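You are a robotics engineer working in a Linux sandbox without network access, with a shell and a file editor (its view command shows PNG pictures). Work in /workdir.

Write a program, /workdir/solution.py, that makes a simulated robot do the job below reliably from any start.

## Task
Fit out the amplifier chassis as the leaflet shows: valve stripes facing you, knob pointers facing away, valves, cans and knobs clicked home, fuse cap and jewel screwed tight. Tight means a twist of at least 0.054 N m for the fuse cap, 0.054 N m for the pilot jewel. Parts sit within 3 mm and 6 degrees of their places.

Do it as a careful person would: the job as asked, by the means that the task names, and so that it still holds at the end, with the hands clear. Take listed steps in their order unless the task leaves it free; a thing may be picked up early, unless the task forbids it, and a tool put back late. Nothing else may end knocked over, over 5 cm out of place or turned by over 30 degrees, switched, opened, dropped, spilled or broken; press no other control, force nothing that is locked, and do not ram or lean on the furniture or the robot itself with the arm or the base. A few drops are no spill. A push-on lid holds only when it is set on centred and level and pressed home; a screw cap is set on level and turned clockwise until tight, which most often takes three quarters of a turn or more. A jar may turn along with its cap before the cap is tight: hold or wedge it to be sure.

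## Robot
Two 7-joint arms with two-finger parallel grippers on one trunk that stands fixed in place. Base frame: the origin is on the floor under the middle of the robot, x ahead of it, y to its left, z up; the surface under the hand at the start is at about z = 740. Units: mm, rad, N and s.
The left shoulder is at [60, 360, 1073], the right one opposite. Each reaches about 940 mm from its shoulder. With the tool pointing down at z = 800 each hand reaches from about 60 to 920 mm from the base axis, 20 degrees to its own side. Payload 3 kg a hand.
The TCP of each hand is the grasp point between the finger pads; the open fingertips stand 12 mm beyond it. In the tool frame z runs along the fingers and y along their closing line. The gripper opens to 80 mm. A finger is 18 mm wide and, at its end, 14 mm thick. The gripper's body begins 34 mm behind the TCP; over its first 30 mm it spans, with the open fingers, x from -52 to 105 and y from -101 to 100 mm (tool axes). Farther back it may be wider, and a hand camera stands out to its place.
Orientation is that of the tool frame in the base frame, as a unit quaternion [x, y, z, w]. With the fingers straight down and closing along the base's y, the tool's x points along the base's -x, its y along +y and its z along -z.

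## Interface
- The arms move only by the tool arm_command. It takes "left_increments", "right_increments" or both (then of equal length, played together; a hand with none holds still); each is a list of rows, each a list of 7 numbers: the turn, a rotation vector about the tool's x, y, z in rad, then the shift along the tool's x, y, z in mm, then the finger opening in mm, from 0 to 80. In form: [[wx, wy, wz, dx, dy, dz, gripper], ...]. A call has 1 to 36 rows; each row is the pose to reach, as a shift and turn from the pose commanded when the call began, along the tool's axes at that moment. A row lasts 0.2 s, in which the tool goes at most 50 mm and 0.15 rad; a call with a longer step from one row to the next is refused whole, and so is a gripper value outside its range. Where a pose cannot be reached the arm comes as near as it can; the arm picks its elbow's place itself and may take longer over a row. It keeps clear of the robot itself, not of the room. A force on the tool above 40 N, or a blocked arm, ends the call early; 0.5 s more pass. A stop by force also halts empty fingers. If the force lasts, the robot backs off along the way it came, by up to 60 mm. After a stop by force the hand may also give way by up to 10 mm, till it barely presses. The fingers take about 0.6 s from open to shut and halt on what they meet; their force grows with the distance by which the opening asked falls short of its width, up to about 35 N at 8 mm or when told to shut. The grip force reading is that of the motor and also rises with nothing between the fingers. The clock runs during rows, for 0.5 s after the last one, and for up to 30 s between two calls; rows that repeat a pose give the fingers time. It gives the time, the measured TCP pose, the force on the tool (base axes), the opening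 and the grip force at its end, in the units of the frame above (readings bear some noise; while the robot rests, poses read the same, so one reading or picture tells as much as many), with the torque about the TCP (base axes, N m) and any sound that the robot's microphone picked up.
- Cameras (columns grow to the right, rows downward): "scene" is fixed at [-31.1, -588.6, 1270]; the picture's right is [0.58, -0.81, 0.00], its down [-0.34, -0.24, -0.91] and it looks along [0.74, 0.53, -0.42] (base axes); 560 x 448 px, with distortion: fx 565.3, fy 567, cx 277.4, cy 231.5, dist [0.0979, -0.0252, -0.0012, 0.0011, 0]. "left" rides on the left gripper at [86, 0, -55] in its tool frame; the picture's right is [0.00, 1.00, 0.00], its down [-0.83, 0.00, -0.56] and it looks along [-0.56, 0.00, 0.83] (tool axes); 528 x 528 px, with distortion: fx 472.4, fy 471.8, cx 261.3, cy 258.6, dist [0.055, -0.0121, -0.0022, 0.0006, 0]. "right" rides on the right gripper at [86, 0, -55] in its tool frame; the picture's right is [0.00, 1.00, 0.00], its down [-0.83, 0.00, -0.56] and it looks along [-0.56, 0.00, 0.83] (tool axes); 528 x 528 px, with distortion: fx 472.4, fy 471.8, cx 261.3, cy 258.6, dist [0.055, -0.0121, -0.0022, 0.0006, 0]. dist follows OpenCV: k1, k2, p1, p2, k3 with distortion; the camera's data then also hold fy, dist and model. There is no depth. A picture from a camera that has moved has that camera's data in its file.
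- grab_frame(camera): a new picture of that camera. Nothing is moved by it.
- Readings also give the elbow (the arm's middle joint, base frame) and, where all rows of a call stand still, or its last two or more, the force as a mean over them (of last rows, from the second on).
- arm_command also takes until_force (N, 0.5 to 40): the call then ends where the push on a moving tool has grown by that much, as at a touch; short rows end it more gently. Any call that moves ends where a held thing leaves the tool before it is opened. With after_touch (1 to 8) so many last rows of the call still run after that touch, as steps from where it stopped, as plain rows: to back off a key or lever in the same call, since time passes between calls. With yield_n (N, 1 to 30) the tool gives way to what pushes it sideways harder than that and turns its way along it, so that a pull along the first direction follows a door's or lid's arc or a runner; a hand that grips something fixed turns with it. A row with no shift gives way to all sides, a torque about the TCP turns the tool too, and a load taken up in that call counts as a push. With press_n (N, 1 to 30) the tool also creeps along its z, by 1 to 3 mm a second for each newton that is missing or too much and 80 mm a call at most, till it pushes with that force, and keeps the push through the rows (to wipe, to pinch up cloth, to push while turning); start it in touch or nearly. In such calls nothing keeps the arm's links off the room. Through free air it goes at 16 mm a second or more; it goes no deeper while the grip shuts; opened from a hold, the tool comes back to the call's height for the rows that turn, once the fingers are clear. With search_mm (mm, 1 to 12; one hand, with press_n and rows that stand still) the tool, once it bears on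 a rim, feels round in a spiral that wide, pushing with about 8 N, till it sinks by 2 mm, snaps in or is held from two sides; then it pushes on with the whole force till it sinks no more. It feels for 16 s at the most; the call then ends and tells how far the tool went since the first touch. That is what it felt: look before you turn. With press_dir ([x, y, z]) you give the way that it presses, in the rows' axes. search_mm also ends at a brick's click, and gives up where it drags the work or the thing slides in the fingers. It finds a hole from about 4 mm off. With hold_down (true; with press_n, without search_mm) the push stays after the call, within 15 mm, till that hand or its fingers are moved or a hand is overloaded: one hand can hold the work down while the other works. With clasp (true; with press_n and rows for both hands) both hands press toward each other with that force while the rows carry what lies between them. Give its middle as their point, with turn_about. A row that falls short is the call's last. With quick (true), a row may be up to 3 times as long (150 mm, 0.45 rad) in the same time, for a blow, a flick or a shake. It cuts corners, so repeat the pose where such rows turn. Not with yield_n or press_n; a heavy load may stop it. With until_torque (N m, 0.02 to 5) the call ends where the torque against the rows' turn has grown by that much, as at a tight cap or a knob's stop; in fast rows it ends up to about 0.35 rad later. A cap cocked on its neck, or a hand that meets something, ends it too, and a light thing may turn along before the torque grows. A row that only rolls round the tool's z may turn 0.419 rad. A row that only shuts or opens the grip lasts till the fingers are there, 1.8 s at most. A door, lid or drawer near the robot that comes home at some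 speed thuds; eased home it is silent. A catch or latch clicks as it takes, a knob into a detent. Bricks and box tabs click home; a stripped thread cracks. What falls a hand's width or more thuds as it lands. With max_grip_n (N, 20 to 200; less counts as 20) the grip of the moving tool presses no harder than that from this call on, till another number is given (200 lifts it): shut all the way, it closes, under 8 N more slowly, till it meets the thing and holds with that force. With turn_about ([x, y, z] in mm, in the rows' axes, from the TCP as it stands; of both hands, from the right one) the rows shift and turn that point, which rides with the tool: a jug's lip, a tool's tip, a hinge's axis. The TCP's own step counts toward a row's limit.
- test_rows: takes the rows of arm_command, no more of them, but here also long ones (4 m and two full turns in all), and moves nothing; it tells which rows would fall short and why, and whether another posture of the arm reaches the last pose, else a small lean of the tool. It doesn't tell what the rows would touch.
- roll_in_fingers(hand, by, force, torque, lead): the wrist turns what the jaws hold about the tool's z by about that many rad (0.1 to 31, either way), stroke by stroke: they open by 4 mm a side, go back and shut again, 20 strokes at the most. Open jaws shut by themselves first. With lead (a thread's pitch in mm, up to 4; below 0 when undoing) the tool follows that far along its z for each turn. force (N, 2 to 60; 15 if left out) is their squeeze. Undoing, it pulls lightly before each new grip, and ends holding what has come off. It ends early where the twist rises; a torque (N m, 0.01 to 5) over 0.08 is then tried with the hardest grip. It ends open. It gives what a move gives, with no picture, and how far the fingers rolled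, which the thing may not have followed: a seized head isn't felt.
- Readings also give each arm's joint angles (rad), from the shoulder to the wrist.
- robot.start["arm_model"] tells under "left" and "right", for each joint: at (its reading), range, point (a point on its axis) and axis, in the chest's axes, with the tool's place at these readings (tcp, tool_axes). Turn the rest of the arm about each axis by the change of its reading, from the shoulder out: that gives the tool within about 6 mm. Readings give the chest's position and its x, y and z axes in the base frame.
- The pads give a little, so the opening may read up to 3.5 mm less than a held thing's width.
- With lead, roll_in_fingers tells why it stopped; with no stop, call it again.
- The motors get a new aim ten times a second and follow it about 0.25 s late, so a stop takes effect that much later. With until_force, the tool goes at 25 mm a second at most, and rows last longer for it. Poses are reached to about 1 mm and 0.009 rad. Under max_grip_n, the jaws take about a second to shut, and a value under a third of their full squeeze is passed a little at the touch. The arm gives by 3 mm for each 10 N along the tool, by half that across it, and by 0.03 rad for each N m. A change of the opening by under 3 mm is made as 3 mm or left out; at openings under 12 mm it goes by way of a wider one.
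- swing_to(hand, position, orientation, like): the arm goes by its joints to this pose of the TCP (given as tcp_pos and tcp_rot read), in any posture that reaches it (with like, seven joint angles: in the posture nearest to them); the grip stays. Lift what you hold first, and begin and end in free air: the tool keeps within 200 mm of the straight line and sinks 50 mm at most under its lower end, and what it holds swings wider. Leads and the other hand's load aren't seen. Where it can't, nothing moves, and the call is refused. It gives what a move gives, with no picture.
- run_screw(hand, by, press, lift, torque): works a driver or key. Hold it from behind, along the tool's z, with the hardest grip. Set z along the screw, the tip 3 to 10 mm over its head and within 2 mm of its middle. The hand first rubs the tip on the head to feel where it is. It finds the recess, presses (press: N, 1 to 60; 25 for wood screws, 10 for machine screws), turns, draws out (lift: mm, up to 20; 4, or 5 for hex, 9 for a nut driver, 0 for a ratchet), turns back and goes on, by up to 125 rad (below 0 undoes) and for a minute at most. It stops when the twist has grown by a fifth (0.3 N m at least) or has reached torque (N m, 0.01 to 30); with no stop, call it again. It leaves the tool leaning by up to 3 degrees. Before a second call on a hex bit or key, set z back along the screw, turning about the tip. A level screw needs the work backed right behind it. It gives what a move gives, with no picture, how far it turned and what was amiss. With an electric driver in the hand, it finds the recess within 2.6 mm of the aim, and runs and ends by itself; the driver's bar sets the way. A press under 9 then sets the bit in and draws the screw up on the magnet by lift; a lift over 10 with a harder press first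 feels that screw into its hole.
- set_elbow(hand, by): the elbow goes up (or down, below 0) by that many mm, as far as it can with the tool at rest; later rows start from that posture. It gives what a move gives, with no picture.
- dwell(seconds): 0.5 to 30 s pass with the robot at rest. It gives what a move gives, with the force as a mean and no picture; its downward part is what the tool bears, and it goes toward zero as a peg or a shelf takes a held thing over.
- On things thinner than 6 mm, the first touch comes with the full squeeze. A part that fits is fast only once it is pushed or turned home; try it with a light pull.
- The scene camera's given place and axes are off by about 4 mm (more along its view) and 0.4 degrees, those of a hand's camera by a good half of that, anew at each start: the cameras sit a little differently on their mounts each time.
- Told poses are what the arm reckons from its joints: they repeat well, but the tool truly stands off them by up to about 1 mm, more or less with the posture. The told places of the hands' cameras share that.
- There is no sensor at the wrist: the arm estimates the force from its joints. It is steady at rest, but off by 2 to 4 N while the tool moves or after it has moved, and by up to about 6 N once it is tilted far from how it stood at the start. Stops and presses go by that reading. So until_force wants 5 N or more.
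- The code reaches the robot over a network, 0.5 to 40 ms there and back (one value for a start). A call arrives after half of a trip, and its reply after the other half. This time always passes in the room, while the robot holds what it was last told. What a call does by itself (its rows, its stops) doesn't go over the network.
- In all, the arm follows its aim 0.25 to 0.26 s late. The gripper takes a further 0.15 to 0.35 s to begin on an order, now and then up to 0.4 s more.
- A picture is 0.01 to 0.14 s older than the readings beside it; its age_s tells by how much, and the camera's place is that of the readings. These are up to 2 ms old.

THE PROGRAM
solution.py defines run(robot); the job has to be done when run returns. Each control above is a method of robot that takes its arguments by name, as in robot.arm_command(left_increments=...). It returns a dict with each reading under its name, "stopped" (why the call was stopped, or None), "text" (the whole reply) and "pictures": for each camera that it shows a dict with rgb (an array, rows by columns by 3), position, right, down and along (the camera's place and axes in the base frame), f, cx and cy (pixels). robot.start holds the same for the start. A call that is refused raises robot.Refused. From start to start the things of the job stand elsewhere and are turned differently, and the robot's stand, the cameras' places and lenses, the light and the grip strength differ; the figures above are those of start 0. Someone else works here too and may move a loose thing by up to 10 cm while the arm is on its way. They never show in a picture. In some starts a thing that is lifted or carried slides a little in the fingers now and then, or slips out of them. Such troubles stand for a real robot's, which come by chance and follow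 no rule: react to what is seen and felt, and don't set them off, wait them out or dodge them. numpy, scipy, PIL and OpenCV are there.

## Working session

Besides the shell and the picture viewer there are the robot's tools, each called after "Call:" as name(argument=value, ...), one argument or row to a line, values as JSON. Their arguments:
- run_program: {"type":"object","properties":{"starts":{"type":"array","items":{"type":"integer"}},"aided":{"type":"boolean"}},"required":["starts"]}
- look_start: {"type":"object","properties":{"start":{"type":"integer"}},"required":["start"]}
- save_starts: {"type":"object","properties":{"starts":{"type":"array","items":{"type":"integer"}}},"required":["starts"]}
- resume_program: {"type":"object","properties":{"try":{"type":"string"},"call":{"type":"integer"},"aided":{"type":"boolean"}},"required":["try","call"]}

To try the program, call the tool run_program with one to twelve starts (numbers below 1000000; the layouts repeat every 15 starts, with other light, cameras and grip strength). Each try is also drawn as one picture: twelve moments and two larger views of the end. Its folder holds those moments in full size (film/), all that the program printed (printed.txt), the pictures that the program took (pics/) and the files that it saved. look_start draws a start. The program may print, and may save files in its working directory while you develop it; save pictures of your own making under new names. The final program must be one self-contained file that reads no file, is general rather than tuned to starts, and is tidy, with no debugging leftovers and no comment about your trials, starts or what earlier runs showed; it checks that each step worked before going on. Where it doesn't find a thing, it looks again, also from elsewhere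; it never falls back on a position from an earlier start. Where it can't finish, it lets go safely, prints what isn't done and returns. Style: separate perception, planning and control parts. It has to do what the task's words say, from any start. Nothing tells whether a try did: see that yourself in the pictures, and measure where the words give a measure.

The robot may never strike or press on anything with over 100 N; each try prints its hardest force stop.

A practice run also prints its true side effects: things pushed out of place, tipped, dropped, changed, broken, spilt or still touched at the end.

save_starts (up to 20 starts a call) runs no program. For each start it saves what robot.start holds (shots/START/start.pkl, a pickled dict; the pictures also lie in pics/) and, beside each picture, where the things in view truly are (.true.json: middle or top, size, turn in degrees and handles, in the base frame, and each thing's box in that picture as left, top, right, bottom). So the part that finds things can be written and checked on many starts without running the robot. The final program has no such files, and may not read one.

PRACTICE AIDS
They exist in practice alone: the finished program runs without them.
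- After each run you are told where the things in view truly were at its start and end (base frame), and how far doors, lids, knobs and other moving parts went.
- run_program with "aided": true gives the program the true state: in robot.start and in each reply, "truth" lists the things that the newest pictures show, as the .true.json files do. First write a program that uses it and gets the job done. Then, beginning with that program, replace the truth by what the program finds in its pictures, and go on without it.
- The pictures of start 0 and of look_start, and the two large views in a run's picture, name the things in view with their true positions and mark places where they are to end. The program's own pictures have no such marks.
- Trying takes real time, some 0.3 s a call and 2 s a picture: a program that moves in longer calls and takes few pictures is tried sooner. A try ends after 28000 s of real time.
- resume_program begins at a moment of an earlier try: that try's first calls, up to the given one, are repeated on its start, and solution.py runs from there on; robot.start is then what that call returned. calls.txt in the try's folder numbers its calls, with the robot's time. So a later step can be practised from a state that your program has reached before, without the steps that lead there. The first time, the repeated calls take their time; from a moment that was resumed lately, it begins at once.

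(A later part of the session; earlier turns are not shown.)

Call:
run_program(
  starts=[100,101,102,103,104,105,106,107,108,109,110,111],
  aided=true,
)

```text
start 100: the simulator could not run this start; take another

start 101: the program ran to its end; ended at 2136 s after 1018 calls; force stops 0; side effects: none; picture: runs/012_start101/film.png
truly, at the start (base frame, mm): amplifier chassis middle [648.0, 75.0, 811.0], turned -90.0 degrees; mains fuse middle [681.0, -170.0, 768.0], turned -90.0 degrees; power valve middle [479.0, 78.0, 768.0], turned 117.0 degrees; power valve middle [493.0, 384.0, 768.0], turned -172.0 degrees; power valve middle [731.0, 477.0, 756.0], turned 81.0 degrees; power valve middle [795.0, 360.0, 768.0], turned -177.0 degrees; preamp valve middle [509.0, 148.0, 768.0], turned 114.0 degrees; preamp valve middle [696.0, 364.0, 768.0], turned -114.0 degrees; rectifier valve middle [520.0, 243.0, 768.0], turned -7.0 degrees; screening can middle [758.0, -164.0, 772.0], turned -160.0 degrees; screening can middle [582.0, -303.0, 772.0], turned -141.0 degrees; pointer knob middle [799.0, -320.0, 751.0], turned 4.0 degrees; pointer knob middle [483.0, 13.0, 761.0], turned 99.0 degrees; pointer knob middle [501.0, -144.0, 761.0], turned 76.0 degrees; pointer knob middle [457.0, -279.0, 751.0], turned -10.0 degrees; fuse cap middle [806.0, -232.0, 764.0], turned -58.0 degrees
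truly, at the end (base frame, mm): amplifier chassis middle [648.0, 75.0, 811.0], turned -90.0 degrees; power valve middle [712.0, 159.0, 858.0], turned -90.0 degrees; power valve middle [712.0, 47.0, 858.0], turned -90.0 degrees; power valve middle [712.0, -9.0, 858.0], turned -90.0 degrees; power valve middle [712.0, 103.0, 858.0], turned -90.0 degrees; rectifier valve middle [640.0, 19.0, 850.0], turned -90.0 degrees; screening can middle [640.0, 135.0, 847.0], turned 0.0 degrees; screening can middle [640.0, 215.0, 847.0], turned -160.0 degrees; pointer knob middle [799.0, -320.0, 751.0], turned 4.0 degrees; pointer knob middle [525.0, 67.0, 761.0], turned 104.0 degrees; pointer knob middle [501.0, -144.0, 761.0], turned 76.0 degrees; pointer knob middle [457.0, -279.0, 751.0], turned -10.0 degrees; fuse cap middle [640.0, -75.0, 828.0], turned -123.0 degrees; pilot jewel middle [578.0, -75.0, 818.0], turned -177.0 degrees; mailer left front ear middle [516.0, -550.0, 741.0], turned to -0.0 degrees (shut 90.0, open 0.0); plectrum tin middle [528.0, -380.0, 748.0], turned -84.0 degrees
truly, parts that move: mailer left front ear turns from 90 (shut) to 0 (open) degrees: -0 at the start, -0 to -0 on the way, -0 at the end
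GAVE UP pointer knob at (-72, 155)

start 102: the program ran to its end; ended at 1899 s after 962 calls; force stops 0; side effects: none; picture: runs/012_start102/film.png
truly, at the start (base frame, mm): amplifier chassis middle [698.0, -25.0, 811.0], turned -90.0 degrees; mains fuse middle [731.0, -270.0, 768.0], turned -90.0 degrees; power valve middle [806.0, 342.0, 768.0], turned -65.0 degrees; power valve middle [873.0, 302.0, 768.0], turned 51.0 degrees; power valve middle [764.0, 276.0, 768.0], turned -69.0 degrees; power valve middle [814.0, 230.0, 807.0], turned -96.0 degrees; preamp valve middle [672.0, 270.0, 768.0], turned 87.0 degrees; preamp valve middle [742.0, 230.0, 793.0], turned -78.0 degrees; rectifier valve middle [529.0, 79.0, 767.0], turned 114.0 degrees; screening can middle [788.0, -296.0, 772.0], turned 133.0 degrees; screening can middle [885.0, -426.0, 768.0], turned -90.0 degrees; pointer knob middle [501.0, -257.0, 751.0], turned -92.0 degrees; pointer knob middle [547.0, -123.0, 761.0], turned -159.0 degrees; pointer knob middle [534.0, -344.0, 761.0], turned -118.0 degrees; pointer knob middle [570.0, -385.0, 761.0], turned 7.0 degrees; fuse cap middle [535.0, -83.0, 764.0], turned 83.0 degrees
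truly, at the end (base frame, mm): amplifier chassis middle [698.0, -25.0, 811.0], turned -90.0 degrees; power valve middle [762.0, -53.0, 858.0], turned -90.0 degrees; power valve middle [762.0, 3.0, 858.0], turned -90.0 degrees; power valve middle [763.0, -109.0, 858.0], turned -90.0 degrees; power valve middle [763.0, 59.0, 858.0], turned -90.0 degrees; preamp valve middle [691.0, 35.0, 845.0], turned -90.0 degrees; preamp valve middle [690.0, 115.0, 845.0], turned -90.0 degrees; rectifier valve middle [691.0, -81.0, 850.0], turned -90.0 degrees; screening can middle [690.0, 115.0, 847.0], turned -40.0 degrees; screening can middle [690.0, 35.0, 847.0], turned -163.0 degrees; pointer knob middle [628.0, -44.0, 815.0], turned -90.0 degrees; pointer knob middle [628.0, 14.0, 815.0], turned -88.0 degrees; pointer knob middle [628.0, 72.0, 815.0], turned -90.0 degrees; pointer knob middle [628.0, 130.0, 815.0], turned -92.0 degrees; fuse cap middle [690.0, -175.0, 828.0], turned 157.0 degrees; pilot jewel middle [628.0, -175.0, 818.0], turned -119.0 degrees

start 103: the program ran to its end; ended at 849 s after 351 calls; force stops 0; side effects: va rectifier0 is still touched; picture: runs/012_start103/film.png
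truly, at the start (base frame, mm): amplifier chassis middle [498.0, -25.0, 811.0], turned -90.0 degrees; mains fuse middle [531.0, -270.0, 768.0], turned -90.0 degrees; power valve middle [624.0, 375.0, 756.0], turned 97.0 degrees; power valve middle [616.0, 329.0, 768.0], turned -69.0 degrees; power valve middle [317.0, 384.0, 756.0], turned 147.0 degrees; power valve middle [677.0, 258.0, 768.0], turned 27.0 degrees; preamp valve middle [550.0, 363.0, 765.0], turned 112.0 degrees; preamp valve middle [590.0, 251.0, 768.0], turned -39.0 degrees; rectifier valve middle [344.0, 126.0, 768.0], turned -121.0 degrees; screening can middle [583.0, -300.0, 772.0], turned 52.0 degrees; screening can middle [652.0, -399.0, 772.0], turned -115.0 degrees; pointer knob middle [423.0, -420.0, 751.0], turned 7.0 degrees; pointer knob middle [364.0, -91.0, 761.0], turned 21.0 degrees; pointer knob middle [365.0, -9.0, 761.0], turned -90.0 degrees; pointer knob middle [418.0, -321.0, 761.0], turned -64.0 degrees; fuse cap middle [578.0, -373.0, 764.0], turned -13.0 degrees
truly, at the end (base frame, mm): amplifier chassis middle [498.0, -25.0, 811.0], turned -90.0 degrees; mains fuse middle [531.0, -270.0, 768.0], turned -90.0 degrees; power valve middle [563.0, -110.0, 858.0], turned -90.0 degrees; power valve middle [562.0, -53.0, 858.0], turned -90.0 degrees; power valve middle [562.0, 3.0, 858.0], turned -90.0 degrees; power valve middle [562.0, 59.0, 858.0], turned -90.0 degrees; preamp valve middle [550.0, 363.0, 765.0], turned 112.0 degrees; rectifier valve middle [402.0, -21.0, 908.0], turned 9.0 degrees; screening can middle [583.0, -300.0, 772.0], turned 52.0 degrees; screening can middle [652.0, -399.0, 772.0], turned -115.0 degrees; pointer knob middle [423.0, -420.0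, 751.0], turned 7.0 degrees; pointer knob middle [364.0, -91.0, 761.0], turned 21.0 degrees; pointer knob middle [365.0, -9.0, 761.0], turned -90.0 degrees; fuse cap middle [578.0, -373.0, 764.0], turned -13.0 degrees; pilot jewel middle [368.0, -180.0, 762.0], turned 69.0 degrees; amplifier board middle [593.0, -25.0, 754.0], turned -90.0 degrees
GAVE UP rectifier valve at (-10, -56)

start 104: the program ran to its end; ended at 1317 s after 596 calls; force stops 0; side effects: va preamp1 is still touched; picture: runs/012_start104/film.png
truly, at the start (base frame, mm): amplifier chassis middle [498.0, -25.0, 811.0], turned -90.0 degrees; mains fuse middle [531.0, -270.0, 768.0], turned -90.0 degrees; power valve middle [349.0, -79.0, 768.0], turned -65.0 degrees; power valve middle [408.0, 428.0, 756.0], turned 138.0 degrees; power valve middle [347.0, 321.0, 768.0], turned -70.0 degrees; power valve middle [681.0, 269.0, 768.0], turned 22.0 degrees; preamp valve middle [618.0, 322.0, 767.0], turned -18.0 degrees; preamp valve middle [542.0, 230.0, 793.0], turned -78.0 degrees; rectifier valve middle [336.0, 43.0, 768.0], turned -83.0 degrees; screening can middle [620.0, -300.0, 772.0], turned -153.0 degrees; screening can middle [634.0, -441.0, 760.0], turned -93.0 degrees; pointer knob middle [523.0, -308.0, 761.0], turned -41.0 degrees; pointer knob middle [663.0, -374.0, 761.0], turned -108.0 degrees; pointer knob middle [405.0, -387.0, 761.0], turned 85.0 degrees; pointer knob middle [315.0, -397.0, 754.0], turned -122.0 degrees; fuse cap middle [373.0, -230.0, 764.0], turned -3.0 degrees
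truly, at the end (base frame, mm): amplifier chassis middle [498.0, -25.0, 811.0], turned -90.0 degrees; power valve middle [563.0, -109.0, 858.0], turned -90.0 degrees; power valve middle [562.0, 3.0, 858.0], turned -90.0 degrees; power valve middle [563.0, -53.0, 858.0], turned -90.0 degrees; preamp valve middle [490.0, 115.0, 844.0], turned -90.0 degrees; preamp valve middle [385.0, -13.0, 964.0], turned -19.0 degrees; rectifier valve middle [491.0, -81.0, 850.0], turned -90.0 degrees; screening can middle [620.0, -300.0, 772.0], turned -153.0 degrees; screening can middle [634.0, -441.0, 760.0], turned -93.0 degrees; pointer knob middle [523.0, -308.0, 761.0], turned -41.0 degrees; pointer knob middle [663.0, -374.0, 761.0], turned -108.0 degrees; pointer knob middle [405.0, -387.0, 761.0], turned 85.0 degrees; pointer knob middle [315.0, -397.0, 754.0], turned -122.0 degrees; fuse cap middle [373.0, -230.0, 764.0], turned -3.0 degrees; pilot jewel middle [489.0, -395.0, 762.0], turned 73.0 degrees; amplifier board middle [593.0, -25.0, 754.0], turned -90.0 degrees
GAVE UP preamp valve at (-10, 60)

start 105: the program ran to its end; ended at 1897 s after 877 calls; force stops 0; side effects: none; picture: runs/012_start105/film.png
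truly, at the start (base frame, mm): amplifier chassis middle [648.0, 25.0, 811.0], turned -90.0 degrees; mains fuse middle [681.0, -220.0, 768.0], turned -90.0 degrees; power valve middle [694.0, 439.0, 756.0], turned 82.0 degrees; power valve middle [802.0, 375.0, 768.0], turned 30.0 degrees; power valve middle [500.0, 173.0, 768.0], turned -144.0 degrees; power valve middle [764.0, 280.0, 807.0], turned -96.0 degrees; preamp valve middle [487.0, 116.0, 768.0], turned 78.0 degrees; preamp valve middle [837.0, 274.0, 767.0], turned -66.0 degrees; rectifier valve middle [673.0, 309.0, 769.0], turned -58.0 degrees; screening can middle [786.0, -260.0, 772.0], turned 56.0 degrees; screening can middle [772.0, -370.0, 769.0], turned -90.0 degrees; pointer knob middle [482.0, -277.0, 761.0], turned 154.0 degrees; pointer knob middle [616.0, -246.0, 761.0], turned 145.0 degrees; pointer knob middle [465.0, -117.0, 751.0], turned 86.0 degrees; pointer knob middle [653.0, -319.0, 761.0], turned 179.0 degrees; fuse cap middle [646.0, -196.0, 764.0], turned 97.0 degrees
truly, at the end (base frame, mm): amplifier chassis middle [648.0, 25.0, 811.0], turned -90.0 degrees; power valve middle [712.0, -3.0, 858.0], turned -90.0 degrees; power valve middle [712.0, 53.0, 858.0], turned -90.0 degrees; power valve middle [712.0, 109.0, 858.0], turned -90.0 degrees; power valve middle [712.0, -59.0, 858.0], turned -90.0 degrees; rectifier valve middle [640.0, -31.0, 850.0], turned -90.0 degrees; screening can middle [640.0, 165.0, 847.0], turned -155.0 degrees; screening can middle [640.0, 85.0, 847.0], turned -166.0 degrees; pointer knob middle [578.0, 122.0, 815.0], turned -90.0 degrees; pointer knob middle [578.0, 180.0, 815.0], turned -90.0 degrees; pointer knob middle [578.0, 64.0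, 815.0], turned -88.0 degrees; pointer knob middle [578.0, 6.0, 815.0], turned -90.0 degrees; fuse cap middle [640.0, -125.0, 828.0], turned 62.0 degrees; pilot jewel middle [578.0, -125.0, 818.0], turned -14.0 degrees; plectrum tin middle [528.0, -430.0, 748.0], turned -84.0 degrees; mailer left front ear middle [516.0, -600.0, 741.0], turned to -0.0 degrees (shut 90.0, open 0.0)
truly, parts that move: mailer left front ear turns from 90 (shut) to 0 (open) degrees: -0 at the start, -0 to -0 on the way, -0 at the end

start 106: the program ran to its end; ended at 1372 s after 670 calls; force stops 0; side effects: va preamp1 is still touched; picture: runs/012_start106/film.png
truly, at the start (base frame, mm): amplifier chassis middle [502.0, -21.0, 811.0], turned -91.0 degrees; mains fuse middle [531.0, -266.0, 768.0], turned -91.0 degrees; power valve middle [359.0, 15.0, 768.0], turned 180.0 degrees; power valve middle [384.0, 181.0, 768.0], turned 3.0 degrees; power valve middle [627.0, 269.0, 768.0], turned 65.0 degrees; power valve middle [622.0, 233.0, 807.0], turned -98.0 degrees; preamp valve middle [731.0, 296.0, 768.0], turned 30.0 degrees; preamp valve middle [550.0, 234.0, 793.0], turned -79.0 degrees; rectifier valve middle [604.0, 377.0, 756.0], turned 88.0 degrees; screening can middle [590.0, -279.0, 772.0], turned -100.0 degrees; screening can middle [337.0, -287.0, 772.0], turned 19.0 degrees; pointer knob middle [575.0, -373.0, 761.0], turned -10.0 degrees; pointer knob middle [355.0, -361.0, 761.0], turned 106.0 degrees; pointer knob middle [332.0, -412.0, 749.0], turned -91.0 degrees; pointer knob middle [702.0, -372.0, 761.0], turned 157.0 degrees; fuse cap middle [473.0, -284.0, 764.0], turned -1.0 degrees
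truly, at the end (base frame, mm): amplifier chassis middle [502.0, -21.0, 811.0], turned -91.0 degrees; mains fuse middle [531.0, -266.0, 768.0], turned -91.0 degrees; power valve middle [565.0, -106.0, 858.0], turned -91.0 degrees; power valve middle [568.0, 62.0, 858.0], turned -91.0 degrees; power valve middle [566.0, -49.0, 858.0], turned -91.0 degrees; power valve middle [567.0, 7.0, 858.0], turned -91.0 degrees; preamp valve middle [497.0, 120.0, 844.0], turned -91.0 degrees; preamp valve middle [392.0, -11.0, 964.0], turned -21.0 degrees; rectifier valve middle [494.0, -77.0, 850.0], turned -91.0 degrees; screening can middle [590.0, -279.0, 772.0], turned -100.0 degrees; screening can middle [337.0, -287.0, 772.0], turned 19.0 degrees; pointer knob middle [575.0, -373.0, 761.0], turned -10.0 degrees; pointer knob middle [355.0, -361.0, 761.0], turned 106.0 degrees; pointer knob middle [332.0, -412.0, 749.0], turned -91.0 degrees; pointer knob middle [702.0, -372.0, 761.0], turned 157.0 degrees; fuse cap middle [473.0, -284.0, 764.0], turned -1.0 degrees
GAVE UP preamp valve at (-10, 60)

start 107: the simulator could not run this start; take another

start 108: the program ran to its end; ended at 1300 s after 638 calls; force stops 0; side effects: va can1 is still touched; picture: runs/012_start108/film.png
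truly, at the start (base frame, mm): amplifier chassis middle [548.0, 125.0, 811.0], turned -90.0 degrees; mains fuse middle [581.0, -120.0, 768.0], turned -90.0 degrees; power valve middle [552.0, 474.0, 768.0], turned -175.0 degrees; power valve middle [405.0, 305.0, 768.0], turned 28.0 degrees; power valve middle [677.0, 453.0, 768.0], turned 41.0 degrees; power valve middle [664.0, 380.0, 807.0], turned -96.0 degrees; preamp valve middle [435.0, 491.0, 768.0], turned -55.0 degrees; preamp valve middle [750.0, 403.0, 767.0], turned -96.0 degrees; rectifier valve middle [650.0, 524.0, 756.0], turned 89.0 degrees; screening can middle [754.0, -143.0, 772.0], turned 109.0 degrees; screening can middle [382.0, -133.0, 772.0], turned 5.0 degrees; pointer knob middle [665.0, -241.0, 761.0], turned -15.0 degrees; pointer knob middle [422.0, -240.0, 761.0], turned -31.0 degrees; pointer knob middle [359.0, 96.0, 751.0], turned 78.0 degrees; pointer knob middle [519.0, -161.0, 761.0], turned 147.0 degrees; fuse cap middle [559.0, -238.0, 764.0], turned -156.0 degrees
truly, at the end (base frame, mm): amplifier chassis middle [548.0, 125.0, 811.0], turned -90.0 degrees; power valve middle [613.0, 209.0, 858.0], turned -90.0 degrees; preamp valve middle [541.0, 265.0, 844.0], turned -90.0 degrees; preamp valve middle [541.0, 185.0, 844.0], turned -90.0 degrees; rectifier valve middle [540.0, 69.0, 850.0], turned -90.0 degrees; screening can middle [440.0, 64.0, 909.0], turned 91.0 degrees; pointer knob middle [665.0, -241.0, 761.0], turned -15.0 degrees; pointer knob middle [422.0, -240.0, 761.0], turned -31.0 degrees; pointer knob middle [359.0, 96.0, 751.0], turned 78.0 degrees; fuse cap middle [559.0, -238.0, 764.0], turned -156.0 degrees; amplifier board middle [643.0, 125.0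, 754.0], turned -90.0 degrees; leaflet middle [802.0, 125.0, 885.0], turned -90.0 degrees; plectrum tin middle [428.0, -330.0, 748.0], turned -84.0 degrees; tuner box middle [533.0, -328.0, 749.0], turned -3.0 degrees
truly, parts that move: mailer left front ear turns from 90 (shut) to 0 (open) degrees: -0 at the start, -0 to -0 on the way, -0 at the end
GAVE UP screening can at (-10, 140)

start 109: the simulator could not run this start; take another

start 110: the simulator could not run this start; take another

start 111: the program ran to its end; ended at 1927 s after 930 calls; force stops 0; side effects: none; picture: runs/012_start111/film.png
truly, at the start (base frame, mm): amplifier chassis middle [548.0, 25.0, 811.0], turned -90.0 degrees; mains fuse middle [581.0, -220.0, 768.0], turned -90.0 degrees; power valve middle [534.0, 239.0, 768.0], turned -92.0 degrees; power valve middle [396.0, 194.0, 768.0], turned -1.0 degrees; power valve middle [559.0, 454.0, 756.0], turned -85.0 degrees; power valve middle [664.0, 280.0, 807.0], turned -96.0 degrees; preamp valve middle [369.0, 49.0, 764.0], turned 136.0 degrees; preamp valve middle [717.0, 274.0, 768.0], turned -154.0 degrees; rectifier valve middle [652.0, 398.0, 768.0], turned 172.0 degrees; screening can middle [697.0, -219.0, 772.0], turned -3.0 degrees; screening can middle [492.0, -384.0, 765.0], turned -63.0 degrees; pointer knob middle [430.0, -272.0, 761.0], turned -92.0 degrees; pointer knob middle [418.0, -324.0, 761.0], turned 98.0 degrees; pointer knob middle [591.0, -313.0, 761.0], turned 122.0 degrees; pointer knob middle [365.0, -2.0, 754.0], turned 162.0 degrees; fuse cap middle [393.0, -150.0, 764.0], turned -156.0 degrees
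truly, at the end (base frame, mm): amplifier chassis middle [548.0, 25.0, 811.0], turned -90.0 degrees; power valve middle [612.0, -59.0, 858.0], turned -90.0 degrees; power valve middle [612.0, 53.0, 858.0], turned -90.0 degrees; power valve middle [612.0, 109.0, 858.0], turned -90.0 degrees; power valve middle [612.0, -3.0, 858.0], turned -90.0 degrees; rectifier valve middle [541.0, -31.0, 850.0], turned -90.0 degrees; screening can middle [540.0, 165.0, 847.0], turned -160.0 degrees; screening can middle [540.0, 85.0, 847.0], turned -61.0 degrees; pointer knob middle [430.0, -272.0, 761.0], turned -92.0 degrees; pointer knob middle [418.0, -324.0, 761.0], turned 98.0 degrees; pointer knob middle [668.0, -275.0, 761.0], turned -117.0 degrees; pointer knob middle [365.0, -2.0, 754.0], turned 162.0 degrees; fuse cap middle [540.0, -125.0, 828.0], turned 19.0 degrees; pilot jewel middle [478.0, -125.0, 818.0], turned -49.0 degrees; plectrum tin middle [428.0, -430.0, 748.0], turned -84.0 degrees; mailer left front ear middle [416.0, -600.0, 741.0], turned to -0.0 degrees (shut 90.0, open 0.0)
truly, parts that move: mailer left front ear turns from 90 (shut) to 0 (open) degrees: -0 at the start, -0 to -0 on the way, -0 at the end
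GAVE UP pointer knob at (-72, 155)
```

```bash
cd /workdir; ls runs | tail -20; cat tmp/m.txt | tail -30; wc -l dev/src/*.py
```

```text
010_start11
010_start3
010_start6
010_start7
010_start9
011_start0
011_start5
011_start9
012_start100
012_start101
012_start102
012_start103
012_start104
012_start105
012_start106
012_start107
012_start108
012_start109
012_start110
012_start111
10 2 seated 16/16 sim 1556 cpu 103 calls 917 pics 213 {'out of reach': 1, 'slide': 1, 'SLIP OUT': 1, 'drop': 1}
0 2 seated 16/16 sim 1558 cpu 106 calls 875 pics 203 {'slide': 2, 'SLIP OUT': 1, 'drop': 1}
2 2 seated 16/16 sim 1502 cpu 99 calls 854 pics 201 {'slide': 2, 'SLIP OUT': 1, 'drop': 1, 'J7': 3}
1 2 seated 15/16 sim 1381 cpu 109 calls 783 pics 175 {'slide': 1, 'GAVE UP': 1}
3 2 seated 16/16 sim 1375 cpu 76 calls 810 pics 181 {}
4 2 seated 16/16 sim 1360 cpu 90 calls 806 pics 184 {'slide': 1}
5 2 seated 16/16 sim 1470 cpu 93 calls 854 pics 192 {'slide': 1}
6 2 seated 16/16 sim 1505 cpu 112 calls 866 pics 194 {'slide': 2, 'J7': 1}
7 2 seated 16/16 sim 1641 cpu 128 calls 927 pics 210 {'slide': 2}
8 2 seated 16/16 sim 1395 cpu 109 calls 778 pics 175 {'slide': 1, 'J7': 4}
11 2 seated 16/16 sim 1599 cpu 108 calls 901 pics 208 {'slide': 2, 'J7': 3, 'SLIP OUT': 1, 'drop': 1}
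    18 dev/src/00_head.py
   201 dev/src/10_geometry.py
   165 dev/src/20_model.py
   169 dev/src/30_view.py
   189 dev/src/32_fit.py
   292 dev/src/34_find.py
   113 dev/src/36_marks.py
    97 dev/src/38_scene.py
   229 dev/src/40_planning.py
   202 dev/src/42_grasps.py
   115 dev/src/44_moves.py
   110 dev/src/50_control.py
   148 dev/src/55_bench.py
   267 dev/src/60_skills.py
   114 dev/src/70_task.py
  2429 total
```

```bash
cd /workdir/dev/src; cat 00_head.py 10_geometry.py 20_model.py
```

```text
"""Fits out the valve amplifier chassis in the order of its leaflet.

The hand cameras are calibrated on the chassis, the loose parts are found by
fitting their shapes to the pictures, and each part is brought into a grip from
above (by passing it from hand to hand, or by standing it up) before it is
pressed or screwed home.  Lengths are in mm, angles in degrees unless they are
joint angles, and a pose is a 4 x 4 matrix; most functions also take stacks.
"""
import itertools
from dataclasses import dataclass, field
from functools import cache, cached_property

import cv2
import numpy as np
from scipy import ndimage
from scipy.optimize import least_squares
from scipy.spatial.transform import Rotation


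# =============================================================================
# Geometry
# =============================================================================

X, Y, Z = np.eye(3)


def length(vectors):
    return np.linalg.norm(vectors, axis=-1)


def unit(vectors):
    vectors = np.asarray(vectors, float)
    return vectors / np.maximum(length(vectors), 1e-9)[..., None]


def wrap(degrees):
    return (degrees + 180) % 360 - 180


def angle_between(a, b):
    return np.degrees(np.arccos(np.clip(np.sum(unit(a) * unit(b), -1), -1, 1)))


def grid(*values):
    """Every combination of the values, as one flat array for each argument."""
    return [g.ravel().astype(float) for g in np.meshgrid(*values, indexing="ij")]


def rotation(vectors):
    """Rotation matrices of rotation vectors (rad)."""
    vectors = np.array(vectors, float)
    return Rotation.from_rotvec(vectors.reshape(-1, 3)).as_matrix().reshape(vectors.shape + (3,))


def rotation_vector(poses):
    """Rotation vectors (rad) of poses or rotation matrices."""
    matrices = np.array(poses[..., :3, :3])
    return Rotation.from_matrix(matrices.reshape(-1, 3, 3)).as_rotvec().reshape(matrices.shape[:-1])


def frame(axes, origin):
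    axes, origin = np.asarray(axes, float), np.asarray(origin, float)
    pose = np.zeros(np.broadcast_shapes(axes.shape[:-2], origin.shape[:-1]) + (4, 4))
    pose[..., :3, :3], pose[..., :3, 3], pose[..., 3, 3] = axes, origin, 1
    return pose


def frame_along(z_axis, x_hint, origin):
    """The pose with this z axis whose x axis is nearest to the hint."""
    z_axis, x_hint = np.broadcast_arrays(unit(z_axis), x_hint)
    y_axis = unit(np.cross(z_axis, x_hint + np.array([1e-6, 2e-6, 0])))
    return frame(np.stack([np.cross(y_axis, z_axis), y_axis, z_axis], -1), origin)


def shift(x=0.0, y=0.0, z=0.0):
    return frame(np.eye(3), np.stack(np.broadcast_arrays(x, y, z), -1))


def turn(axis, degrees):
    return frame(rotation(np.radians(degrees)[..., None] * axis), np.zeros(3))


def nudge(six):
    """The pose of a shift (first three numbers) and a turn (last three, degrees)."""
    six = np.asarray(six, float)
    return frame(rotation(np.radians(six[..., 3:])), six[..., :3])


def inverse(pose):
    axes = np.swapaxes(pose[..., :3, :3], -1, -2)
    return frame(axes, -(axes @ pose[..., :3, 3:])[..., 0])


def apply(pose, points):
    """Points (n x 3, or a single one) carried by a pose or by each of a stack."""
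    points = np.asarray(points)
    if points.ndim == 1:
        return pose[..., :3, :3] @ points + pose[..., :3, 3]
    return points @ np.swapaxes(pose[..., :3, :3], -1, -2) + pose[..., None, :3, 3]


def origin(pose):
    return pose[..., :3, 3]


def axis(pose):
    return pose[..., :3, 2]


def heading(pose):
    return np.degrees(np.arctan2(pose[..., 1, 0], pose[..., 0, 0]))


def gap(a, b):
    """How far two poses lie apart: distance and angle."""
    step = inverse(a) @ b
    return length(origin(step)), np.degrees(length(rotation_vector(step)))


def blend(a, b, fractions):
    """Poses on the straight way from a to b."""
    step, fractions = inverse(a) @ b, np.asarray(fractions)[..., None]
    return a @ frame(rotation(fractions * rotation_vector(step)), fractions * origin(step))


class Solid:
    """A box, or a cylinder along its z axis, given by the pose of its middle and its half sizes."""

    def __init__(self, pose, half, cylinder=False):
        self.pose, self.half, self.cylinder = pose, np.array(half, float), cylinder
        self.back = inverse(pose)
        self.bounds = origin(pose) + np.outer([-1, 1], abs(pose[:3, :3]) @ self.half)

    @classmethod
    def box(cls, low, high):
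        low, high = np.array(low, float), np.array(high, float)
        return cls(shift(*(low + high) / 2), abs(high - low) / 2)

    @classmethod
    def rod(cls, radius, bottom, top, x=0.0, y=0.0):
        return cls(shift(x, y, (bottom + top) / 2), (radius, radius, (top - bottom) / 2), True)

    def at(self, pose):
        return Solid(pose @ self.pose, self.half, self.cylinder)

    def distance(self, points):
        """Signed distance of points from the surface."""
        local = abs(points @ self.back[:3, :3].T + self.back[:3, 3])
        if self.cylinder:
            over = [np.hypot(local[..., 0], local[..., 1]) - self.half[0], local[..., 2] - self.half[2]]
        else:
            over = [local[..., i] - self.half[i] for i in range(3)]
        return np.sqrt(sum(np.maximum(o, 0) ** 2 for o in over)) + np.minimum(np.maximum.reduce(over), 0)

    def blocks(self, eye, points):
        """Which points the solid hides from an eye."""
        start = apply(self.back, eye)
        way = points @ self.back[:3, :3].T + self.back[:3, 3] - start + 1e-9
        enter, leave = np.zeros(way.shape[:-1]), np.ones(way.shape[:-1])
        for i in (2,) if self.cylinder else (0, 1, 2):
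            a, b = (-self.half[i] - start[i]) / way[..., i], (self.half[i] - start[i]) / way[..., i]
            enter, leave = np.maximum(enter, np.minimum(a, b)), np.minimum(leave, np.maximum(a, b))
        if self.cylinder:
            square = np.sum(way[..., :2] ** 2, -1)
            middle = -(way[..., :2] @ start[:2]) / square
            root = np.sqrt(np.maximum(middle ** 2 - (start[:2] @ start[:2] - self.half[0] ** 2) / square, 0))
            enter, leave = np.maximum(enter, middle - root), np.minimum(leave, middle + root)
        return enter < leave

    def surface(self, spacing):
        """Points spread over the surface."""
        ticks = [np.linspace(-h, h, int(np.ceil(2 * h / spacing)) + 1) for h in self.half]
        if self.cylinder:
            count = max(int(2 * np.pi * self.half[0] / spacing), 8)
            angles, heights = grid(np.arange(count) * 2 * np.pi / count, ticks[2])
            points = np.c_[self.half[0] * np.cos(angles), self.half[0] * np.sin(angles), heights]
            points = np.r_[points, [Z * self.half[2], -Z * self.half[2]]]
        else:
            points = np.stack(grid(*ticks), -1)
            points = points[np.any(abs(points) > self.half - 1e-6, axis=1)]
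        return apply(self.pose, points)


def bunched(points, size=24):
    """Points sorted into bunches of neighbours (bunches x size x 3)."""
    if len(points) <= size:
        return np.resize(points, (1, size, 3))
    points = points[np.argsort(points[:, np.ptp(points, axis=0).argmax()])]
    half = size * ((len(points) + size - 1) // size // 2)
    return np.r_[bunched(points[:half]), bunched(points[half:])]


def nearby(solids, middles, halves):
    """Each solid that may reach into some of a stack of boxes, and the indices of those boxes."""
    bounds = np.reshape([solid.bounds for solid in solids], (-1, 2, 3, 1))
    near = np.all((bounds[:, 0] < (middles + halves).T) & (bounds[:, 1] > (middles - halves).T), 1)
    return [(solids[i], np.flatnonzero(near[i])) for i in np.flatnonzero(near.any(1))]


def cloud_clearance(clouds, solids, reach):
    """For each of some small clouds of points, its least distance (up to reach) from the solids."""
    least, low, high = np.full(len(clouds), float(reach)), clouds.min(1), clouds.max(1)
    for solid, near in nearby(solids, (low + high) / 2, (high - low) / 2 + reach):
        least[near] = np.minimum(least[near], solid.distance(clouds[near]).min(1))
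    return least


def clearance(poses, bunches, solids, reach=40.0):
    """For each pose, the least distance (up to reach) of the bunched points that it carries from the solids."""
    middles, points = bunches.mean(1), bunches.reshape(-1, 3).T.copy()
    radii, low, high = length(bunches - middles[:, None]).max(1), points.min(1), points.max(1)
    least = np.full(len(poses), float(reach))
    for solid, near in nearby(solids, apply(poses, (low + high) / 2), abs(poses[:, :3, :3]) @ (high - low) / 2 + reach):
        rough = solid.distance(apply(poses[near], middles))
        pose, bunch = np.nonzero(rough - radii < np.minimum(least[near], (rough + radii).min(1))[:, None])
        if len(pose):
            np.minimum.at(least, near[pose], solid.distance(apply(poses[near[pose]], bunches[bunch])).min(1))
    return least


# =============================================================================
# The hand, the chassis and the parts
# =============================================================================

PAD_MIDDLE = 3.0        # along the tool's z, from the TCP
WIDE_OPEN = 80.0
FLIP = turn(X, 180)
CAMERA = frame_along((-0.562, 0, 0.827), Y, (86, 0, -55))
HAND_BODY = [
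    Solid.box((-20, -102, -105), (20, 102, -34)),
    Solid.box((-52, -16, -76), (-30, 16, -40)),
    Solid(shift(93, 0, -63) @ turn(Y, -34), (13, 13, 13)),
    Solid(shift(53, 0, -79) @ turn(Y, -23), (32, 5, 5)),
    Solid.box((-24, -96, -150), (24, 96, -105)),
    Solid.rod(45, -260, -112),
]
HAND_POINTS = np.concatenate([bunched(s.surface(12 if i < 4 else 30)) for i, s in enumerate(HAND_BODY)])


def fingers(opening):
    """The solids of both fingers, in the tool frame."""
    half = opening / 2
    steps = ((9, 0, 15, -7, 12), (10, 8, 21, -17, -7), (11, 6, 27, -34, -17))
    return [Solid.box((-x, side * (half + inner), top), (x, side * (half + outer), tip))
            for side in (-1, 1) for x, inner, outer, top, tip in steps]


# The chassis frame has its origin in the middle of the deck; x points away from the user, y to the left.
MAT_LEVEL, TABLE_LEVEL = -53.0, -65.0
TABLE_HEIGHT = 740.0
SOCKET_TOP, DECK_PRINT = 14.0, -1.2
POWER_SOCKETS = [(62, 84), (62, 28), (62, -28), (62, -84)]
PREAMP_SOCKETS = [(-10, 140), (-10, 60)]
RECTIFIER_SOCKET = (-10, -56)
SOCKETS = POWER_SOCKETS + PREAMP_SOCKETS + [RECTIFIER_SOCKET]
SHAFTS = [(-72, 155), (-72, 97), (-72, 39), (-72, -19)]
FUSE_HOLDER, LAMP = (-10, -150), (-72, -150)
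RINGS = [(114, 255), (42, 255), (-30, 255), (-102, 255), (42, 327), (-30, 327), (-102, 327)]
FUSE_STAND = (31, -245)
TABLE_EDGE = -203.0
TABLE = Solid.box((TABLE_EDGE, -1500, -110), (600, 1500, TABLE_LEVEL))
MAT = Solid.box((-172, -380, TABLE_LEVEL), (358, 380, MAT_LEVEL))
CHASSIS = [Solid.box((-102, -195, MAT_LEVEL), (98, 195, DECK_PRINT))] + [
    Solid.box((x0, side * y0, 0), (x1, side * y1, top))
    for side in (-1, 1) for x0, x1, y0, y1, top in ((46, 77, 123, 187, 65), (32, 92, 130, 180, 58))]
LEAFLET = Solid(shift(156, 0, MAT_LEVEL) @ turn(Y, 27) @ shift(40, 0, 150), (40, 209, 152))
STANDS = [Solid.rod(17.5, MAT_LEVEL, -37, *ring) for ring in RINGS] + [Solid.rod(8, MAT_LEVEL, -41, *FUSE_STAND)]
FITTINGS = ([Solid.rod(17, 0, SOCKET_TOP, *socket) for socket in SOCKETS]
            + [Solid.rod(3, 0, 14, *shaft) for shaft in SHAFTS]
            + [Solid.rod(10, 0, 18, *FUSE_HOLDER), Solid.rod(10, 0, 16, *LAMP)])
FIXTURES = [TABLE, MAT, LEAFLET, *CHASSIS, *STANDS, *FITTINGS]
SUPPORTS = [TABLE, MAT, CHASSIS[0]]


def ground_level(points):
    """The height of the table, the mat or the deck under some points."""
    levels = [np.where(np.all(abs(points - origin(s.pose))[..., :2] < s.half[:2], -1), origin(s.pose)[2] + s.half[2], TABLE_LEVEL)
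              for s in SUPPORTS]
    return np.max(levels, 0)


@dataclass(eq=False)
class Kind:
    """The shape of a part: turned round its z axis, with its bottom at the origin and its mark on +x."""
    name: str
    length: float
    width: float
    body: list          # solids that it takes up
    opaque: list        # solids that hide its own edges
    sides: list         # (radius, height, radius, height, weight) of the lines of its outline
    rims: list          # (radius, height, weight, style) of its circular edges
    paint: list         # (radius, lowest, highest, colour, radius of the outline, weight) of its coloured bands
    crown: float        # the height at which it is held from above
    waists: tuple       # the heights at which it may be held from the side
    family: str = "small"

    def __post_init__(self):
        self.points = bunched(np.concatenate([solid.surface(6) for solid in self.body]))
        self.middle = Z * self.length / 2
        self.profile = np.array([(s.half[0], origin(s.pose)[2] + height) for s in self.body
                                 for height in np.linspace(-s.half[2], s.half[2], int(s.half[2] / 2.5) + 2)])

    def lowest_line(self, poses):
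        """Points along the underside of the part."""
        down = unit(axis(poses) * axis(poses)[..., 2:] - Z)
        return (origin(poses)[..., None, :] + self.profile[:, 1:] * axis(poses)[..., None, :]
                + self.profile[:, :1] * down[..., None, :])


STEP, BRIGHT_LINE, DARK_LINE = 0, 1, -1
BASE_RADIUS, BASE_BOTTOM, BASE_TOP = 15.82, 14.9, 33.6


def valve(name, size, glass, colour):
    shoulder, mica = size - 11.1, glass - 1.8
    return Kind(
        name, size, 2 * max(glass, BASE_RADIUS),
        body=[Solid.rod(10, 0, BASE_BOTTOM), Solid.rod(BASE_RADIUS, BASE_BOTTOM, BASE_TOP),
              Solid.rod(glass, BASE_TOP, size - 6), Solid.rod(glass - 5, size - 6, size)],
        opaque=[Solid.rod(BASE_RADIUS - 0.4, BASE_BOTTOM + 0.3, BASE_TOP - 0.3), Solid.rod(7, 45, size - 17),
                Solid.rod(mica - 1, 45.5, 46.5), Solid.rod(mica - 1, size - 18, size - 17), Solid.rod(8, 3, BASE_BOTTOM),
                Solid.rod(glass - 2, shoulder + 0.5, size - 5), Solid.rod(glass - 0.4, shoulder + 0.2, shoulder + 1)],
        sides=[(BASE_RADIUS, BASE_BOTTOM, BASE_RADIUS, BASE_TOP, 2.0), (glass, 40, glass, shoulder, 0.4),
               (glass - 0.2, shoulder, glass - 3.4, size - 4.5, 0.4), (glass - 3.4, size - 4.5, 6, size - 1, 0.4)],
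        rims=[(BASE_RADIUS, BASE_BOTTOM, 1.5, STEP), (BASE_RADIUS, BASE_TOP, 0.8, STEP), (glass, shoulder, 0.8, STEP),
              (mica, 46.5, 0.8, BRIGHT_LINE), (mica, size - 17.3, 0.8, BRIGHT_LINE)],
        paint=[(BASE_RADIUS, BASE_BOTTOM, BASE_TOP, colour, BASE_RADIUS, 2.0), (glass - 3, 46, size - 3, "grey", glass, 1.0),
               (6, 2, 11, "grey", 10, 0.0)],
        crown=size - (19 if size > 80 else 15), waists=(24, 18, 31, *np.arange(38.0, size - 10, 7)), family="valve")


def drum(name, size, radius, colour, crown, waists, chamfer=0.0, rims=(), family="small"):
    top = size - chamfer
    return Kind(name, size, 2 * radius, body=[Solid.rod(radius, 0, size)],
                opaque=[Solid.rod(radius - 0.3, 0.2, top - 0.2), Solid.rod(radius - chamfer - 0.3, 0.2, size - 0.2)],
                sides=[(radius, 0, radius, top, 1.0)],
                rims=[(radius, 0, 1.0, STEP), (radius - 0.7 * chamfer, size, 1.0, STEP), *rims],
                paint=[(radius, 0, size, colour, radius, 1.0)], crown=crown, waists=waists, family=family)


POWER = valve("power valve", 106.0, 16.4, "dark")
RECTIFIER = valve("rectifier valve", 90.0, 16.4, "orange")
PREAMP = valve("preamp valve", 78.0, 14.35, "red")
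CAN = drum("screening can", 84.6, 20.55, "grey", 68.0, (14, 7, 24, 34, 42.5, 51, 61, 71, 78), 0.3,
           [(20.55, 82.3, 0.8, DARK_LINE), (18.45, 0, 1.0, STEP), (6.8, 84.6, 1.5, STEP)], family="can")
KNOB = drum("pointer knob", 18.0, 11.15, "bright", 13.0, (9, 12, 6), 1.0, [(11.15, 14.0, 0.6, DARK_LINE)])
CAP = drum("fuse cap", 25.0, 10.15, "dark", 23.0, (12.5, 17), 0.8, [(10.15, 21.0, 0.6, DARK_LINE)])
FUSE = drum("mains fuse", 32.0, 3.0, "grey", 30.0, (16, 26), 0.0, [(3.0, 6.0, 2.0, STEP), (3.0, 26.0, 2.0, STEP)], family="fuse")
JEWEL = Kind("pilot jewel", 20.0, 19.7, body=[Solid.rod(9.9, 0, 12), Solid.rod(8, 12, 20)],
             opaque=[Solid.rod(9.5, 0.2, 11.6), Solid.rod(7, 11, 16), Solid.rod(3.6, 16, 19.8)],
             sides=[(9.85, 0, 9.85, 12, 1.0), (8.9, 12, 7.5, 16.3, 1.0), (7.5, 16.3, 3.8, 20, 1.0)],
             rims=[(9.85, 0, 0.7, STEP), (8.9, 12, 1.0, STEP), (3.8, 20, 0.5, STEP)],
             paint=[(8, 12, 19, "red", 8.5, 1.0), (9.8, 0, 12, "grey", 9.8, 0.3)], crown=12.0, waists=(7, 10))
KINDS = [POWER, RECTIFIER, PREAMP, CAN, FUSE, JEWEL, CAP, KNOB]


MARKED = (POWER, RECTIFIER, PREAMP, KNOB)


CLICKED, DROPPED, SCREWED = "clicked", "dropped", "screwed"


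@dataclass(eq=False)
class Seat:
    """Where a part is to end, and how it gets home."""
    kind: Kind
    pose: np.ndarray
    fastening: str
    entry: float        # how far above its end the part first meets the chassis
    catch: float        # how far above its end it comes to rest, at most, once it has found its way in
    play: float         # how far off centre it still finds its way in

    def __str__(self):
        return f"{self.kind.name} at ({origin(self.pose)[0]:.0f}, {origin(self.pose)[1]:.0f})"


FACING_USER = turn(Z, 180)
THREAD_PITCH = 1.5
VALVES = [(POWER, POWER_SOCKETS), (RECTIFIER, [RECTIFIER_SOCKET]), (PREAMP, PREAMP_SOCKETS)]
SEATS = ([Seat(kind, shift(x, y) @ FACING_USER, CLICKED, 14, 12.3, 1.3) for kind, sockets in VALVES for x, y in sockets]
         + [Seat(CAN, shift(x, y), CLICKED, 78, 12, 1.3) for x, y in PREAMP_SOCKETS]
         + [Seat(FUSE, shift(*FUSE_HOLDER, -1), DROPPED, 19, 10, 0.7), Seat(JEWEL, shift(*LAMP, 3), SCREWED, 13, 6, 1.2),
            Seat(CAP, shift(*FUSE_HOLDER, 10.5), SCREWED, 21, 6, 1.2)]
         + [Seat(KNOB, shift(x, y, 1), CLICKED, 13, 10, 1.2) for x, y in SHAFTS])
```

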